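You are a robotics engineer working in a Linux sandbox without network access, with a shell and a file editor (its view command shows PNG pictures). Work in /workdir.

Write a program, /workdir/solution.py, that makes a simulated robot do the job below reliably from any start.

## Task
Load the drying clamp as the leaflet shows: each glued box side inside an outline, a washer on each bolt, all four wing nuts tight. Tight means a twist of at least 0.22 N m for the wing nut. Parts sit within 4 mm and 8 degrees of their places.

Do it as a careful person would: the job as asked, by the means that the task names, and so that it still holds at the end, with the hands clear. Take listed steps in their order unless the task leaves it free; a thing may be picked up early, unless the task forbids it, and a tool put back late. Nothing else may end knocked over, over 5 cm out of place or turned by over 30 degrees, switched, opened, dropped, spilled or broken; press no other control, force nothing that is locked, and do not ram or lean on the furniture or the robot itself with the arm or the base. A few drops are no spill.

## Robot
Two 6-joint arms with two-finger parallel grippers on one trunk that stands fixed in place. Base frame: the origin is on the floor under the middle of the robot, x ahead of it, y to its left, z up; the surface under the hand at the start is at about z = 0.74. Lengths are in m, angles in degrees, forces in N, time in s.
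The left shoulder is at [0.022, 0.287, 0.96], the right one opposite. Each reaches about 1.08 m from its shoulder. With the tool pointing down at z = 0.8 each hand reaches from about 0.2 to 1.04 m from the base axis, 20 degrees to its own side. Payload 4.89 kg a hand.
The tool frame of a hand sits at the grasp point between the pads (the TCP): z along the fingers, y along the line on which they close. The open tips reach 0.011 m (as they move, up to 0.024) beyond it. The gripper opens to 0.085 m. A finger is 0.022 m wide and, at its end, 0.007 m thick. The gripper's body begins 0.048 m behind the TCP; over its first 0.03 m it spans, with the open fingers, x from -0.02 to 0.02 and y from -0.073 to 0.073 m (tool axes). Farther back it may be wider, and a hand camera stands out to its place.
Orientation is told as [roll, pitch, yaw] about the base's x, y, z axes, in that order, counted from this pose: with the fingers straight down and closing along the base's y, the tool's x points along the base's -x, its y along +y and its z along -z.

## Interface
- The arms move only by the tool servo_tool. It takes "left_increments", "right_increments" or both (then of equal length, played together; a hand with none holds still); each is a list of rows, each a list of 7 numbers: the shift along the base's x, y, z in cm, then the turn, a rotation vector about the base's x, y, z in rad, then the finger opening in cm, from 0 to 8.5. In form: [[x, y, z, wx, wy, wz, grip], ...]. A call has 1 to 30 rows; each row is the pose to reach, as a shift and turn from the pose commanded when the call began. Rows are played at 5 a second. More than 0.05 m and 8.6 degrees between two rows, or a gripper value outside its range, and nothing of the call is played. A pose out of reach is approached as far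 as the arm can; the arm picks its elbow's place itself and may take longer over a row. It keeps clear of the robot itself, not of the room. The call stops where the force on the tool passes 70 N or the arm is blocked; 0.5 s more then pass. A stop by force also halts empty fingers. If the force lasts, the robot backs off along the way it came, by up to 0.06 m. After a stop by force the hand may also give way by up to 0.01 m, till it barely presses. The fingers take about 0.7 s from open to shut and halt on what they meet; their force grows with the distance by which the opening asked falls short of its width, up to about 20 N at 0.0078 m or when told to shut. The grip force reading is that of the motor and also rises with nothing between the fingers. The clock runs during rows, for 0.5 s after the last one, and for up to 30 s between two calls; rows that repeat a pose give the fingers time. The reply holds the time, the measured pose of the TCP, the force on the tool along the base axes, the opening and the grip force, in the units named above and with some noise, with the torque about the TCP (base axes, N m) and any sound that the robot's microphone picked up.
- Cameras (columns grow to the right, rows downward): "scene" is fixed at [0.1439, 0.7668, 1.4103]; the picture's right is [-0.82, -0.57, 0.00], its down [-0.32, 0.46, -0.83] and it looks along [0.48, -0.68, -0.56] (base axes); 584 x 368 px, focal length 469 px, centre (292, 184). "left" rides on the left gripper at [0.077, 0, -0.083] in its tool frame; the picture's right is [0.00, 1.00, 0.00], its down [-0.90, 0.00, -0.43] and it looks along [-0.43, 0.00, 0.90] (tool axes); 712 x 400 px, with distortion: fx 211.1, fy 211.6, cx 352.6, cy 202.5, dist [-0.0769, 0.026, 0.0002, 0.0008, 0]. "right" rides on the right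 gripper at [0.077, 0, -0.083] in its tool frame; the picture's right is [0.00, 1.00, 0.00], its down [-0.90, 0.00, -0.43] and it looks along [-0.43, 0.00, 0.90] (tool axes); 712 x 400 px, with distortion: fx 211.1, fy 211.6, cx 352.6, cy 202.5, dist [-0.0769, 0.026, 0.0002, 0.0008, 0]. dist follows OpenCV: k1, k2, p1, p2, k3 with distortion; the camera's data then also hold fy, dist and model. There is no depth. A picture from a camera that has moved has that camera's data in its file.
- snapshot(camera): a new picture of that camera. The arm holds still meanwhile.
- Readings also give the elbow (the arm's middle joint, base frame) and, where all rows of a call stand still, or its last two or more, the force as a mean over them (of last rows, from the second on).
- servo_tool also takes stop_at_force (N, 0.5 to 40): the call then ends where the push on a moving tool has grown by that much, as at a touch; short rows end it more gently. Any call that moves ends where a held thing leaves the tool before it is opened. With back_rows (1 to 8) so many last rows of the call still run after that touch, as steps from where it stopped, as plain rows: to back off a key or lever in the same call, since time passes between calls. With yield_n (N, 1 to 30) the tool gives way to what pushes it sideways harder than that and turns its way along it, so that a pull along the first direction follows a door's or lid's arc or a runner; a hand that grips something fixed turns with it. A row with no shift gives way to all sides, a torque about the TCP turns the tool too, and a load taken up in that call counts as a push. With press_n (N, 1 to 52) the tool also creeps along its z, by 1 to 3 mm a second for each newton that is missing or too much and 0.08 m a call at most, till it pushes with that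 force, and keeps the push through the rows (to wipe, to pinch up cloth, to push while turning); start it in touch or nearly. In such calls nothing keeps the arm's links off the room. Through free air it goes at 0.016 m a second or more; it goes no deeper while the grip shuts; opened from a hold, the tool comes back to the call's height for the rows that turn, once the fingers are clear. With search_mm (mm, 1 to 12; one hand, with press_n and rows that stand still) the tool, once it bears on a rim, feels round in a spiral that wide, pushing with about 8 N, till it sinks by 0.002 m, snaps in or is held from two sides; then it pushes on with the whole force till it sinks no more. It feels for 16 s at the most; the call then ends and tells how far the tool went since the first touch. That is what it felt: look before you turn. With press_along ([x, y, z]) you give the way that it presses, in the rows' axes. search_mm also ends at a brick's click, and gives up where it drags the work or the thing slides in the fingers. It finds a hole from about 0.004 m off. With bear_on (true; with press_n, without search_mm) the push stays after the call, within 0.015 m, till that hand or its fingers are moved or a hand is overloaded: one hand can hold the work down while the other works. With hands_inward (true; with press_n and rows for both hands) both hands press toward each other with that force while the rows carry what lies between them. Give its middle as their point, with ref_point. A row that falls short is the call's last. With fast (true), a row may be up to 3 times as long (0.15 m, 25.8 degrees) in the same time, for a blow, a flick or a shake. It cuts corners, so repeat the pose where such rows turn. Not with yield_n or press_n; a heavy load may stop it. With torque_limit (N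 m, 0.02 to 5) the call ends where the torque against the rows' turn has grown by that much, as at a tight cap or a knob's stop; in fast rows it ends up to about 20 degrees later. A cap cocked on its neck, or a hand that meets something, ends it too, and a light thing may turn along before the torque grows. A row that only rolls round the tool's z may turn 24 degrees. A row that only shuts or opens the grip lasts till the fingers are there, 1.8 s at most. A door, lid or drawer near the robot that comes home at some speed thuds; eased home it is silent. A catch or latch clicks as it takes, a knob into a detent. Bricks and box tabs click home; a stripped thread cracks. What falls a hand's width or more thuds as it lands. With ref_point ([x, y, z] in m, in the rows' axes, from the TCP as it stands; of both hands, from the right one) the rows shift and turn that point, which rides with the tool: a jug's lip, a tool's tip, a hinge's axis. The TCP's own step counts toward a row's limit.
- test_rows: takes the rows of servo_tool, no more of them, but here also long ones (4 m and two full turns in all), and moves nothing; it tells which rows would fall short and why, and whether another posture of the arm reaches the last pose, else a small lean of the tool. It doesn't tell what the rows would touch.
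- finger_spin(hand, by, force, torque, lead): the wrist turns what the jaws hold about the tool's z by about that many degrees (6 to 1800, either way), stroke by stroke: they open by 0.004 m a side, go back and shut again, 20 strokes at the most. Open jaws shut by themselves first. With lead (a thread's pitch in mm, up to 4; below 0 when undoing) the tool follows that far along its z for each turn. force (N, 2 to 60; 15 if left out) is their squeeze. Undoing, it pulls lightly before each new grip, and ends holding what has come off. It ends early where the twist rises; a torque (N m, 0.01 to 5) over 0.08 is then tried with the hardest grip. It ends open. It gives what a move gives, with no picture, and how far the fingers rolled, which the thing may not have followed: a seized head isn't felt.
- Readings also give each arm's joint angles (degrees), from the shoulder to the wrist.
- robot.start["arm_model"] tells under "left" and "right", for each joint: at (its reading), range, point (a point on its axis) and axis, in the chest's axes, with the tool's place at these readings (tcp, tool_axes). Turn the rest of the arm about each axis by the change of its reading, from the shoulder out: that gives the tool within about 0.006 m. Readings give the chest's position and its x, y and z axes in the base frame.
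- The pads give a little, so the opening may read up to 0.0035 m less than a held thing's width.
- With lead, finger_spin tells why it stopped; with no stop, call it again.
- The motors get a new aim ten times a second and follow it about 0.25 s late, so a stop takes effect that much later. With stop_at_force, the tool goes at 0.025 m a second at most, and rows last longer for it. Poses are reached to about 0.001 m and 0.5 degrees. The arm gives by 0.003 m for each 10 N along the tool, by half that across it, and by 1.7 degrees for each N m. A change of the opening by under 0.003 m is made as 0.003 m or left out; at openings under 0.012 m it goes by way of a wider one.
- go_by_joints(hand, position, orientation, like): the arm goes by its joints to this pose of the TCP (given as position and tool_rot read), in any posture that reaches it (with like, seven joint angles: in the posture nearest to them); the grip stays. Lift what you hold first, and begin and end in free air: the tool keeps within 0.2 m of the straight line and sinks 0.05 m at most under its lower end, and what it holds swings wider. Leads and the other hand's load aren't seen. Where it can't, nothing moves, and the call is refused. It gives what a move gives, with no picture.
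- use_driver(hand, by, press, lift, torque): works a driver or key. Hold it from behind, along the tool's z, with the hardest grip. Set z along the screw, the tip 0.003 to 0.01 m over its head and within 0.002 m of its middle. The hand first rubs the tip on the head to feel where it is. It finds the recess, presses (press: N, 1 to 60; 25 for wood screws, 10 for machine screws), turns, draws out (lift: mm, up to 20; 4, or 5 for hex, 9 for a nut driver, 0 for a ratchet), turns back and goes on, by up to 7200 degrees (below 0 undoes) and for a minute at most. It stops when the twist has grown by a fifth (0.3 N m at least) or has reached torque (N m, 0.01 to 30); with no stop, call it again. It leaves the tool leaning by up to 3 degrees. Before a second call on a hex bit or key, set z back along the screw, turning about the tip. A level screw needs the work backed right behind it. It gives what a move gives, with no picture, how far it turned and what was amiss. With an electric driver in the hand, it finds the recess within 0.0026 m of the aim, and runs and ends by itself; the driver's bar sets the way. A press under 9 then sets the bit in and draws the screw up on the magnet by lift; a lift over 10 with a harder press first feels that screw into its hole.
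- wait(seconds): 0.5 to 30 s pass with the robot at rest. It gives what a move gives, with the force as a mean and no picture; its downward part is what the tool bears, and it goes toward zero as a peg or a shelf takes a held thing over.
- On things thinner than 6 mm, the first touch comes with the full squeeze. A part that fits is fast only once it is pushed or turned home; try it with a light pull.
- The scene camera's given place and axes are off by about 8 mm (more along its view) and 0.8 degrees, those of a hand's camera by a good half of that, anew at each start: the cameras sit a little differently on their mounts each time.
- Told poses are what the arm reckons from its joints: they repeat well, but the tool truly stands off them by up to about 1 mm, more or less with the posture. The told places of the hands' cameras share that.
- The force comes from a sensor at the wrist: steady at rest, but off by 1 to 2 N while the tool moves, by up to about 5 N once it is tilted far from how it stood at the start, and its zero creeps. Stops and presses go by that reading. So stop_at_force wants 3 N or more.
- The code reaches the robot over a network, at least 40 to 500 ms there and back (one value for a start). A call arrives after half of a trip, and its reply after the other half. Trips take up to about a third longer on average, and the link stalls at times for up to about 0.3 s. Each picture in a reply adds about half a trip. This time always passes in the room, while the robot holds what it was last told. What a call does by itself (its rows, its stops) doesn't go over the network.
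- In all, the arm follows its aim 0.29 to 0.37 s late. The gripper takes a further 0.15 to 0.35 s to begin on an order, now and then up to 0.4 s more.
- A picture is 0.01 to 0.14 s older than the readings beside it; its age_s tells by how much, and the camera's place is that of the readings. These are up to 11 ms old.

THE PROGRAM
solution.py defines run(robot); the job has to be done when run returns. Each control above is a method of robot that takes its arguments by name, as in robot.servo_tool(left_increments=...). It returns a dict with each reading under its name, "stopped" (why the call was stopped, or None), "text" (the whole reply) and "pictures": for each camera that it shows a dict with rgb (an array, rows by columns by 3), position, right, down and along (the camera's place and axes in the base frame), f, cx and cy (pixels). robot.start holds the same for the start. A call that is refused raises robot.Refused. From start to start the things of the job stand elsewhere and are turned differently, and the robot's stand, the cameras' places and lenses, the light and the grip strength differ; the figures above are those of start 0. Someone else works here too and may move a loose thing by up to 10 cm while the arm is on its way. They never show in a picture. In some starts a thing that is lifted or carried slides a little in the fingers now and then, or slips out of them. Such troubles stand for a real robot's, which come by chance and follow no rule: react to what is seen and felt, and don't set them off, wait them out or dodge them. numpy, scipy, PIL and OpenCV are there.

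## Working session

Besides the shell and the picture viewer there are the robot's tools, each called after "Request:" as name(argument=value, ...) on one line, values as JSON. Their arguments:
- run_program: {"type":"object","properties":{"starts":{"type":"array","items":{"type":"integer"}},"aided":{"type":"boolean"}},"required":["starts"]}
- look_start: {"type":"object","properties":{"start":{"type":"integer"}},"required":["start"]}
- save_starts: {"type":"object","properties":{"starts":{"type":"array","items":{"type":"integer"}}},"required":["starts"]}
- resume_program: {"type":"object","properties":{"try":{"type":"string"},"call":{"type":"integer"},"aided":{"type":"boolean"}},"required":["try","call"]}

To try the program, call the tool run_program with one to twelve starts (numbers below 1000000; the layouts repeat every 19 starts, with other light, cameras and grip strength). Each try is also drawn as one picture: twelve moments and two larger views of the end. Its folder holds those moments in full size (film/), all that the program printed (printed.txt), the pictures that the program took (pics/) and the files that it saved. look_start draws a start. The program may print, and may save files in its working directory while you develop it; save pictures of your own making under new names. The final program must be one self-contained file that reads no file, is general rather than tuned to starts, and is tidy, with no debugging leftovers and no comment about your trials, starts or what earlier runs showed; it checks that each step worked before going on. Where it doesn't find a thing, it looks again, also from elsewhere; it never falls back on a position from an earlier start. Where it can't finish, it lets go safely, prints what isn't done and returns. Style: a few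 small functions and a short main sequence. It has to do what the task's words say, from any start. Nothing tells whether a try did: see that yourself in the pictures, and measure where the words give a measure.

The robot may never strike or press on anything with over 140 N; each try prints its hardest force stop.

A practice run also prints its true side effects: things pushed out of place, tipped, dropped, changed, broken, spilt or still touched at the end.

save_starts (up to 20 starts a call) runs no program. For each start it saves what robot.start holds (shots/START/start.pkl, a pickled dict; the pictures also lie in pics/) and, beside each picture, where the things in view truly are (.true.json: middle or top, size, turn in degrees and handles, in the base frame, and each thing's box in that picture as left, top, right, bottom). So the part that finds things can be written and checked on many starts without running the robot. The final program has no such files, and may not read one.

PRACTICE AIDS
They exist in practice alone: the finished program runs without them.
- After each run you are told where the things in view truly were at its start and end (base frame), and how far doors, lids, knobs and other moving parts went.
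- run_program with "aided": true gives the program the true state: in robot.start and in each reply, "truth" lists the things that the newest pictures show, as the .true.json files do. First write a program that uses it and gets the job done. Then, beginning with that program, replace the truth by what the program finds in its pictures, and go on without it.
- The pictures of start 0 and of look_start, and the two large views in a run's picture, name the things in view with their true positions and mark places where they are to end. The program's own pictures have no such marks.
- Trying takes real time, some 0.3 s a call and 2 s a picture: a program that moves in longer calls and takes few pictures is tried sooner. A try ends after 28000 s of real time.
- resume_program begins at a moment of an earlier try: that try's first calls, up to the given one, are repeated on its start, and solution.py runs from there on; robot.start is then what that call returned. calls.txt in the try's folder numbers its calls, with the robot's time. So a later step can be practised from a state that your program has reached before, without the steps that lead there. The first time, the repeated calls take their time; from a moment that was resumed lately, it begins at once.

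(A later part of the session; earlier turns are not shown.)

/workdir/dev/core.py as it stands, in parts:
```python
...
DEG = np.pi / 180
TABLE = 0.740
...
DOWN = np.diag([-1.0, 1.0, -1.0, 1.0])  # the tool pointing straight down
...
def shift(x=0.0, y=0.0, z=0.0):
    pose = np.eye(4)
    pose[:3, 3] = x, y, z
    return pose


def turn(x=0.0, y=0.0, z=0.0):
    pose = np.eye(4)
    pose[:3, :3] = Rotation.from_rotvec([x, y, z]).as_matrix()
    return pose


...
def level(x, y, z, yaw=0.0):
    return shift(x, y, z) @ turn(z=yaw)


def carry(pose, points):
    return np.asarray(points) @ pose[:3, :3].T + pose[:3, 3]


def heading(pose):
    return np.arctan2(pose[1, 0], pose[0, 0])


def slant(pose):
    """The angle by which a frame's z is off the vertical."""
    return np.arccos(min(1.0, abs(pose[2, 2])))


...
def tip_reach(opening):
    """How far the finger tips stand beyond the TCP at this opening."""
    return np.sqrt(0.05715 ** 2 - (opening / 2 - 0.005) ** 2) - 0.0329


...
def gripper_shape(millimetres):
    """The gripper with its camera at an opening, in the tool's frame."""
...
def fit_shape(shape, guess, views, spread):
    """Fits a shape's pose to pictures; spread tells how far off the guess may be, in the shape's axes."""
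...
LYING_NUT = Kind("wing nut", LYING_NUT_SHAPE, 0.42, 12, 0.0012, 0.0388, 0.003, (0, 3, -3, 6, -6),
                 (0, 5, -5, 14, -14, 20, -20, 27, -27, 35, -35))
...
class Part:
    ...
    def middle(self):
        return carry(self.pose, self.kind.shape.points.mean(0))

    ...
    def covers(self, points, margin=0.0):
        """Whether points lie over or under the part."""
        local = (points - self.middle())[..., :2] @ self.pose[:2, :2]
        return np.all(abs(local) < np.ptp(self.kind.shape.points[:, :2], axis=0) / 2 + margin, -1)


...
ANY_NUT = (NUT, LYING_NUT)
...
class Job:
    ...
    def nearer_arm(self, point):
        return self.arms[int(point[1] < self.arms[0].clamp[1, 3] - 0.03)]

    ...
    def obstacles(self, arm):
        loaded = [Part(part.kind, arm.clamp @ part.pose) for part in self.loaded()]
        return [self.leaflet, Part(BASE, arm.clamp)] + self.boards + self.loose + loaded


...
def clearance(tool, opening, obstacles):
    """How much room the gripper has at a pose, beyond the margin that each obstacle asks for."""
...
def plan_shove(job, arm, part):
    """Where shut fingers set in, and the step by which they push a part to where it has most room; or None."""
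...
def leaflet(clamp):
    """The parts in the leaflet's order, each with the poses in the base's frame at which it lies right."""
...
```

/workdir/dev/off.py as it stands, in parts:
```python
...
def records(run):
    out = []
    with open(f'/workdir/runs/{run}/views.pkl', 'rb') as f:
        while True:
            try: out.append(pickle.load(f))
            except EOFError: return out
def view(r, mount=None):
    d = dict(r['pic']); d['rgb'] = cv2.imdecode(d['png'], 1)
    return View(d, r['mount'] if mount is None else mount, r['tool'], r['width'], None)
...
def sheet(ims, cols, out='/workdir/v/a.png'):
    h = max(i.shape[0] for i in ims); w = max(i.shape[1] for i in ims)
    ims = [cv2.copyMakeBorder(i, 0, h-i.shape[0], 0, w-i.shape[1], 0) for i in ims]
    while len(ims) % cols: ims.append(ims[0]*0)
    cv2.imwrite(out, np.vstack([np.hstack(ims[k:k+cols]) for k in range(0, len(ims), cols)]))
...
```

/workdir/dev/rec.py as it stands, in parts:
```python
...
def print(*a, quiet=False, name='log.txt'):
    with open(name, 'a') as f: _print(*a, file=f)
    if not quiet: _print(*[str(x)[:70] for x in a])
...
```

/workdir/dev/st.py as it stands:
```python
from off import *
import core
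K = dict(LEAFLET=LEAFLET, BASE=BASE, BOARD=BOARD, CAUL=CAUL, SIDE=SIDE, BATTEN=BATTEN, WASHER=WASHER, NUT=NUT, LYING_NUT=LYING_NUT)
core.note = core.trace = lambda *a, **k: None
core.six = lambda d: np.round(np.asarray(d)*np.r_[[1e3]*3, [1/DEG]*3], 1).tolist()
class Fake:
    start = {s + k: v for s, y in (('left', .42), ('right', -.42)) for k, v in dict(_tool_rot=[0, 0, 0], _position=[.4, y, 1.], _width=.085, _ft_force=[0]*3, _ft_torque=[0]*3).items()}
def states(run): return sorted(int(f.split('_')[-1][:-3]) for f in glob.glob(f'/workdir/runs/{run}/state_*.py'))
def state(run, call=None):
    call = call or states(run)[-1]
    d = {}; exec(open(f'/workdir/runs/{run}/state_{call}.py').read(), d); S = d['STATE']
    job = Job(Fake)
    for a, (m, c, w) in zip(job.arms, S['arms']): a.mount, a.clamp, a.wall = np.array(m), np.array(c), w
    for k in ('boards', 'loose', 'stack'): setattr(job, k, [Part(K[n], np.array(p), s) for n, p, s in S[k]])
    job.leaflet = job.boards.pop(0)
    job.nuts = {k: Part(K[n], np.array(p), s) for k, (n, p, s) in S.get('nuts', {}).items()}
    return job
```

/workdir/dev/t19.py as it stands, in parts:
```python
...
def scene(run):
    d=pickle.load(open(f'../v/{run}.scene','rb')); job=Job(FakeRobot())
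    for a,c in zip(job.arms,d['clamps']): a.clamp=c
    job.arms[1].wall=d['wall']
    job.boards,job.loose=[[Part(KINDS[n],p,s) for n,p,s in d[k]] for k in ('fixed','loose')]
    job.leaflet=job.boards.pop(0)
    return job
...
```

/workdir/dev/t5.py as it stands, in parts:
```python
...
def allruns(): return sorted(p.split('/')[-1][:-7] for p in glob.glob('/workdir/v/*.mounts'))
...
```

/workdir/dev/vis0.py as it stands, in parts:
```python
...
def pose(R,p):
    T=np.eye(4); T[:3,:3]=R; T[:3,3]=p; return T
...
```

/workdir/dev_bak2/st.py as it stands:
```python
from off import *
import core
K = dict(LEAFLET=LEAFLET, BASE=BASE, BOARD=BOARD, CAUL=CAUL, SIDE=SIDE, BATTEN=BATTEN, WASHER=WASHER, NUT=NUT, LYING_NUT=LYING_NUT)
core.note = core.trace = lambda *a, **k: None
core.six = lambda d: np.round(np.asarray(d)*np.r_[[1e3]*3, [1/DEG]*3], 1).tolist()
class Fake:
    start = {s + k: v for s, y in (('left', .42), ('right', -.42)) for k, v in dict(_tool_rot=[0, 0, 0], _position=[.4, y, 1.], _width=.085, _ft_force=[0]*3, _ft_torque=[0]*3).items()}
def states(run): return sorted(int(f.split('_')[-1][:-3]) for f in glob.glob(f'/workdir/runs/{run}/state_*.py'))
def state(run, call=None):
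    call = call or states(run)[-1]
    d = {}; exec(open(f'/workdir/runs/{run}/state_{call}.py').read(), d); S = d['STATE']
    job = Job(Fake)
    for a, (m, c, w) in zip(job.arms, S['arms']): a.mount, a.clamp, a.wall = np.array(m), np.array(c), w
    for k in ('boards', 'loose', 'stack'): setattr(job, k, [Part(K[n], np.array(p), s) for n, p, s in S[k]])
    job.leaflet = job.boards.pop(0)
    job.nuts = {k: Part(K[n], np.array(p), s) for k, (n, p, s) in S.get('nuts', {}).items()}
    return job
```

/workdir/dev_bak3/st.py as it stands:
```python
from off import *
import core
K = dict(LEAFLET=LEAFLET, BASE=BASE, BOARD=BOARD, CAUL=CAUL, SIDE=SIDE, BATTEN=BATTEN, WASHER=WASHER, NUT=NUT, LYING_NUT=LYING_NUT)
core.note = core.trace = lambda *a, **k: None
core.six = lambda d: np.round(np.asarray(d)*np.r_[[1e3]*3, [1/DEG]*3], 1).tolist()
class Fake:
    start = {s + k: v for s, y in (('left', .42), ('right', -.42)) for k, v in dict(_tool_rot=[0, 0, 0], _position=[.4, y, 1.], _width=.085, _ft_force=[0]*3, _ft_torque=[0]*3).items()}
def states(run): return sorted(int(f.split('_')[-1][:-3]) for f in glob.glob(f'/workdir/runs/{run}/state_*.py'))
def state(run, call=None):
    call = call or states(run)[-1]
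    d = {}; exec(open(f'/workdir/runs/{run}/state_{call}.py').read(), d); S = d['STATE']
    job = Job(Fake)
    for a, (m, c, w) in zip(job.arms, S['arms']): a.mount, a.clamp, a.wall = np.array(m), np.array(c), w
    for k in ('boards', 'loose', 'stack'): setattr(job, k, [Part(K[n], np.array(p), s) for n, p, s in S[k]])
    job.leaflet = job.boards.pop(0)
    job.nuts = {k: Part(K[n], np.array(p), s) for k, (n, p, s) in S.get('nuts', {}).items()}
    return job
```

```bash
cd /workdir/dev; cat > t40.py <<'EOF'
from t19 import *
core.note=lambda *a:None
def top(job,part,items,label):
    im=np.full((400,400,3),255,np.uint8); c=part.middle()
    def px(P): return np.c_[200-(P[:,1]-c[1])*2000,200-(P[:,0]-c[0])*2000].round().astype(np.int32)
    def poly(shape,pose,col,n=None):
        for pr in shape.prisms[:n]: cv2.polylines(im,[cv2.convexHull(px(carry(pose,np.vstack([pr.top,pr.bottom]))))],True,col,1)
    for o in job.obstacles(job.arms[0])[1:]: poly(o.kind.shape,o.pose,(0,0,0))
    poly(part.kind.shape,part.pose,(0,0,255))
    for sh,po,col,n in items: poly(sh,po,col,n)
    cv2.putText(im,label,(3,14),0,.5,(0,0,255),1); return im
ims=[]
for run in allruns():
    if run[9:] not in sys.argv[1:]: continue
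    job=scene(run); arm=job.arms[0]
    job.stack=[Part(k,p[0]) for k,p in leaflet(job.arms[0].clamp)]
    nuts=[p for p in job.loose if p.kind is LYING_NUT and job.nearer_arm(p.middle()) is job.arms[0]][:4]
    job.loose=[]
    def nominal(p):
        fl=carry(p.pose,p.kind.shape.hull)[:,2].min()
        return clearance(level(*p.pose[:2,3],fl+.003+tip_reach(.039),heading(p.pose)+np.pi/2)@DOWN,.047,job.obstacles(arm))
    part=min(nuts,key=nominal); s=plan_shove(job,arm,part)
    items=[(gripper_shape(0),s[0],(255,0,0),2),(gripper_shape(0),shift(*s[1])@s[0],(0,160,0),2)] if s else []
    ims.append(top(job,part,items,'%s slant %.0f roll %.0f floor %.1f'%(run[9:],slant(part.pose)/DEG,np.arcsin(part.pose[2,0])/DEG,1e3*(carry(part.pose,part.kind.shape.hull)[:,2].min()-TABLE))))
sheet(ims,4)
EOF
python3 t40.py 20 21 22 23 24 26 31 32
```

```text
(no output)
```

View /workdir/v/a.png

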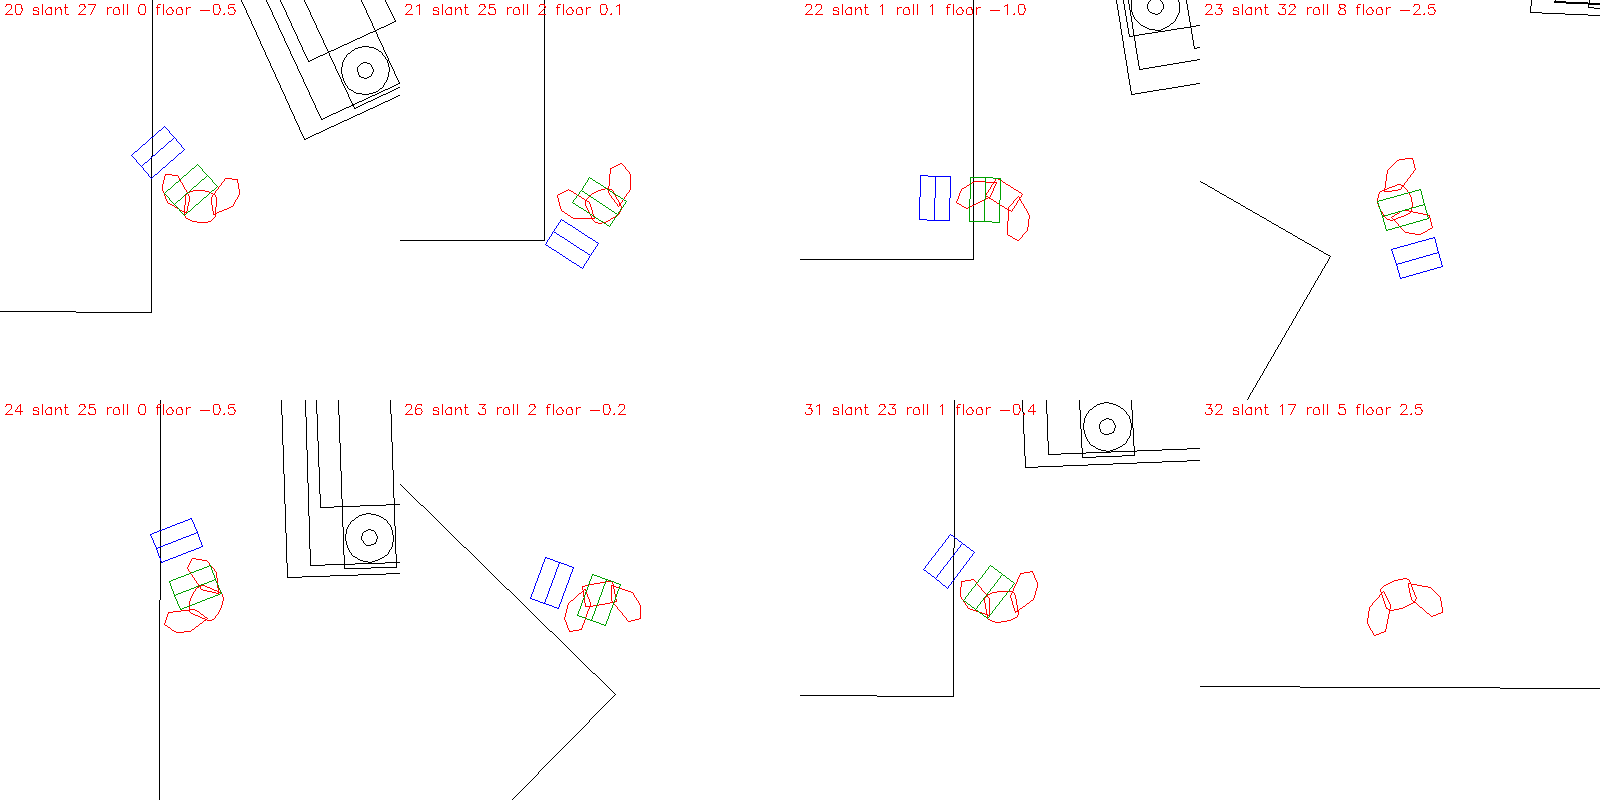

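```bash
cd /workdir/dev; cat > t41.py <<'EOF'
from st import *
for s in list(range(49,61))+[37,38,42,43,46,48]:
    run=('020' if s>48 else '019')+f'_start{s}'; job=state(run,states(run)[0]); line=''
    for p in job.loose:
        if p.kind in ANY_NUT:
            fl=carry(p.pose,p.kind.shape.hull)[:,2].min(); on=any(b.covers(p.middle()) for b in job.boards)
            line+=' | %s %s tilt %3.0f roll %3.0f floor %4.1f s%.2f'%('L' if p.kind is LYING_NUT else 'U','B' if on else 'T',np.arcsin(p.pose[2,1])/DEG,np.arcsin(p.pose[2,0])/DEG,(fl-TABLE)*1e3,p.support)
    print(s,'%.1f'%((job.boards[0].pose[2,3]-TABLE)*1e3),line)
EOF
python3 t41.py
```

```text
49 -0.6  | L B tilt   2 roll  -0 floor  5.6 s0.63 | L B tilt   1 roll   1 floor  5.1 s0.58 | L B tilt   1 roll   2 floor  4.4 s0.58 | U B tilt   1 roll   0 floor  5.5 s0.56
50 -0.0  | L B tilt  -1 roll  -1 floor  5.6 s0.63 | L B tilt  -0 roll  -0 floor  6.2 s0.61 | L B tilt  -1 roll  -1 floor  5.3 s0.53 | L T tilt  16 roll  -1 floor -1.0 s0.49
51 -0.4  | L B tilt   3 roll   1 floor  5.8 s0.62 | U B tilt   0 roll   2 floor  5.3 s0.61 | U B tilt   0 roll   0 floor  5.5 s0.59 | L B tilt   0 roll   1 floor  5.7 s0.57
52 -0.6  | L T tilt  27 roll  -0 floor  0.2 s0.65 | L B tilt   2 roll   1 floor  5.4 s0.62 | L B tilt   1 roll   0 floor  6.0 s0.62 | U B tilt   0 roll  -0 floor  6.1 s0.62
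53 -0.3  | L B tilt   2 roll   0 floor  5.9 s0.63 | U B tilt   1 roll  -0 floor  5.3 s0.48 | U B tilt   1 roll  -1 floor  5.7 s0.43 | L B tilt  14 roll   9 floor  1.2 s0.43
54 -0.9  | L T tilt  -1 roll -14 floor -0.3 s0.68 | L T tilt   1 roll  -1 floor -1.0 s0.67 | L T tilt   1 roll   2 floor -0.8 s0.62 | U B tilt   0 roll  -0 floor  5.0 s0.62
55 -1.1  | L T tilt  28 roll   0 floor -0.7 s0.65 | L B tilt   2 roll  -1 floor  5.5 s0.64 | U B tilt   0 roll   1 floor  5.0 s0.62 | U B tilt   1 roll   2 floor  5.1 s0.58
56 -0.5  | U B tilt  -1 roll  -0 floor  5.5 s0.62 | L B tilt   1 roll   0 floor  5.4 s0.61 | L B tilt   2 roll   0 floor  5.7 s0.58 | U B tilt   1 roll  -1 floor  5.6 s0.57
57 -0.3  | L B tilt   0 roll   0 floor  5.6 s0.66 | U T tilt  -0 roll  -1 floor -0.6 s0.62 | L T tilt  -6 roll   1 floor  0.1 s0.54 | L B tilt   1 roll  -0 floor  5.6 s0.53
58 -0.3  | L B tilt   0 roll  -1 floor  6.2 s0.63 | U B tilt   0 roll   1 floor  5.9 s0.61 | L T tilt  17 roll -10 floor  0.7 s0.49
59 -0.7  | L B tilt   1 roll   0 floor  5.2 s0.59 | L T tilt  26 roll  -0 floor -0.7 s0.57 | L B tilt   2 roll   1 floor  6.0 s0.56 | U B tilt   0 roll  -1 floor  5.5 s0.51
60 0.1  | L B tilt   4 roll  -1 floor  5.7 s0.60 | L B tilt  -0 roll  -0 floor  6.1 s0.58 | L T tilt  -1 roll  -2 floor -0.2 s0.57 | L T tilt   3 roll  -2 floor -0.3 s0.56
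37 -0.5  | U B tilt  -1 roll   0 floor  5.4 s0.66 | U B tilt   1 roll  -1 floor  5.7 s0.65 | L B tilt   1 roll  -1 floor  6.0 s0.62 | L B tilt   2 roll  -1 floor  5.5 s0.60
38 0.0  | L B tilt  -1 roll  -1 floor  4.8 s0.60 | U T tilt   0 roll  -1 floor -0.9 s0.54 | L B tilt   2 roll  -1 floor  5.8 s0.52 | L T tilt  -6 roll   1 floor -0.5 s0.51
42 -1.1  | L T tilt  27 roll  -0 floor -0.2 s0.69 | L B tilt  -1 roll   1 floor  5.3 s0.57 | U B tilt  -0 roll  -0 floor  5.1 s0.55
43 0.0  | L B tilt   1 roll   0 floor  6.1 s0.66 | L T tilt  25 roll  -1 floor  0.0 s0.61 | L B tilt   3 roll   0 floor  6.3 s0.60 | U B tilt   0 roll  -1 floor  6.0 s0.59
46 -0.4  | L T tilt  29 roll  -1 floor -0.6 s0.68 | L B tilt   2 roll  -1 floor  5.2 s0.62 | L B tilt  -0 roll  -0 floor  5.5 s0.62 | L B tilt  -1 roll   0 floor  5.5 s0.61
48 -0.2  | L T tilt  28 roll  -0 floor  0.6 s0.66 | L B tilt   2 roll   1 floor  6.0 s0.64 | L B tilt   1 roll   0 floor  6.4 s0.63 | L B tilt   5 roll   1 floor  5.6 s0.62
```

```bash
cd /workdir/dev; cat > t42.py <<'EOF'
from st import *
for s in list(range(49,61)):
    run='020'+f'_start{s}'; job=state(run,states(run)[0]); R=records(run)
    V=[view(r) for r in R if r['tag'].endswith('survey') and r['side']=='left'][:5]
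    for p in job.loose:
        if p.kind is LYING_NUT:
            line='%d tilt %3.0f roll %3.0f s%.2f ->'%(s,np.arcsin(p.pose[2,1])/DEG,np.arcsin(p.pose[2,0])/DEG,p.support)
            c=LYING_NUT.shape.points.mean(0)
            for tilt in (0,27):
                g=level(*p.middle(),heading(p.pose))@turn(x=tilt*DEG)@shift(*-c)
                f=fit_shape(LYING_NUT.shape,g,V,[.002,.002,.002,.02,.02,.12])
                line+='  %d: %.2f floor %.1f'%(tilt,f.support,(carry(f.pose,p.kind.shape.hull)[:,2].min()-TABLE)*1e3)
            print(line)
EOF
python3 t42.py
```

```text
49 tilt   2 roll  -0 s0.63 ->  0: 0.62 floor 5.6  27: 0.40 floor 8.4
49 tilt   1 roll   1 s0.58 ->  0: 0.58 floor 5.1  27: 0.37 floor 6.4
49 tilt   1 roll   2 s0.58 ->  0: 0.60 floor 4.4  27: 0.36 floor 2.1
50 tilt  -1 roll  -1 s0.63 ->  0: 0.63 floor 5.7  27: 0.44 floor 8.7
50 tilt  -0 roll  -0 s0.61 ->  0: 0.61 floor 6.3  27: 0.46 floor 9.9
50 tilt  -1 roll  -1 s0.53 ->  0: 0.54 floor 5.4  27: 0.30 floor 4.6
50 tilt  16 roll  -1 s0.49 ->  0: 0.40 floor -1.7  27: 0.59 floor -0.4
51 tilt   3 roll   1 s0.62 ->  0: 0.63 floor 5.6  27: 0.43 floor 7.9
51 tilt   0 roll   1 s0.57 ->  0: 0.56 floor 5.7  27: 0.41 floor 8.1
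52 tilt  27 roll  -0 s0.65 ->  0: 0.44 floor -2.2  27: 0.65 floor 0.2
52 tilt   2 roll   1 s0.62 ->  0: 0.62 floor 5.6  27: 0.53 floor 3.8
52 tilt   1 roll   0 s0.62 ->  0: 0.62 floor 6.0  27: 0.44 floor 7.7
53 tilt   2 roll   0 s0.63 ->  0: 0.63 floor 6.1  27: 0.40 floor 8.7
53 tilt  14 roll   9 s0.43 ->  0: 0.51 floor 5.4  27: 0.38 floor 3.9
54 tilt  -1 roll -14 s0.68 ->  0: 0.62 floor -0.3  27: 0.43 floor 1.3
54 tilt   1 roll  -1 s0.67 ->  0: 0.66 floor -1.1  27: 0.41 floor 1.2
54 tilt   1 roll   2 s0.62 ->  0: 0.62 floor -0.9  27: 0.39 floor 1.2
55 tilt  28 roll   0 s0.65 ->  0: 0.40 floor -4.6  27: 0.65 floor -0.8
55 tilt   2 roll  -1 s0.64 ->  0: 0.63 floor 5.5  27: 0.40 floor 8.0
56 tilt   1 roll   0 s0.61 ->  0: 0.61 floor 5.4  27: 0.48 floor 7.1
56 tilt   2 roll   0 s0.58 ->  0: 0.58 floor 5.6  27: 0.43 floor 9.1
57 tilt   0 roll   0 s0.66 ->  0: 0.66 floor 5.6  27: 0.39 floor 8.2
57 tilt  -6 roll   1 s0.54 ->  0: 0.54 floor 0.6  27: 0.38 floor 2.7
57 tilt   1 roll  -0 s0.53 ->  0: 0.53 floor 5.6  27: 0.37 floor 7.0
58 tilt   0 roll  -1 s0.63 ->  0: 0.62 floor 6.3  27: 0.46 floor 10.7
58 tilt  17 roll -10 s0.49 ->  0: 0.39 floor 0.9  27: 0.42 floor 3.0
59 tilt   1 roll   0 s0.59 ->  0: 0.59 floor 5.2  27: 0.44 floor 5.0
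59 tilt  26 roll  -0 s0.57 ->  0: 0.40 floor -0.0  27: 0.57 floor -0.4
59 tilt   2 roll   1 s0.56 ->  0: 0.55 floor 6.0  27: 0.38 floor 9.3
60 tilt   4 roll  -1 s0.60 ->  0: 0.59 floor 5.8  27: 0.47 floor 8.6
60 tilt  -0 roll  -0 s0.58 ->  0: 0.58 floor 6.2  27: 0.42 floor 8.5
60 tilt  -1 roll  -2 s0.57 ->  0: 0.57 floor -0.1  27: 0.44 floor 3.6
60 tilt   3 roll  -2 s0.56 ->  0: 0.56 floor -0.4  27: 0.43 floor 0.3
```

```bash
cd /workdir/dev; ls; wc -l p*.py; cat build.sh
```

```text
ba0.py
build.sh
core.py
e1.py
e2.py
e3.py
e4.py
e5.py
e6.py
eP.py
eR.py
ed.py
exp_base.py
lint.py
mock.py
mont.py
off.py
p1_head.py
p2_arm.py
p3_shapes.py
p4_view.py
p5_calib.py
p6_find.py
p7_scene.py
p8_handle.py
p9_nuts.py
pa_main.py
rec.py
st.py
t1.py
t10.py
t11.py
t12.py
t13.py
t14.py
t15.py
t16.py
t17.py
t18.py
t19.py
t2.py
t20.py
t21.py
t22.py
t23.py
t24.py
t25.py
t26.py
t27.py
t28.py
t29.py
t3.py
t30.py
t31.py
t32.py
t33.py
t34.py
t35.py
t36.py
t37.py
t38.py
t39.py
t4.py
t40.py
t41.py
t42.py
t5.py
t6.py
t7.py
t8.py
t9.py
vis0.py
   88 p1_head.py
  165 p2_arm.py
  138 p3_shapes.py
  133 p4_view.py
   19 p5_calib.py
  167 p6_find.py
  204 p7_scene.py
  294 p8_handle.py
  212 p9_nuts.py
   90 pa_main.py
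 1510 total
#!/bin/bash
# usage: build.sh [extra files appended]
cd /workdir/dev; cat p[0-9a]_*.py > core.py; cat core.py "$@" > ../solution.py; python3 -m py_compile ../solution.py
```

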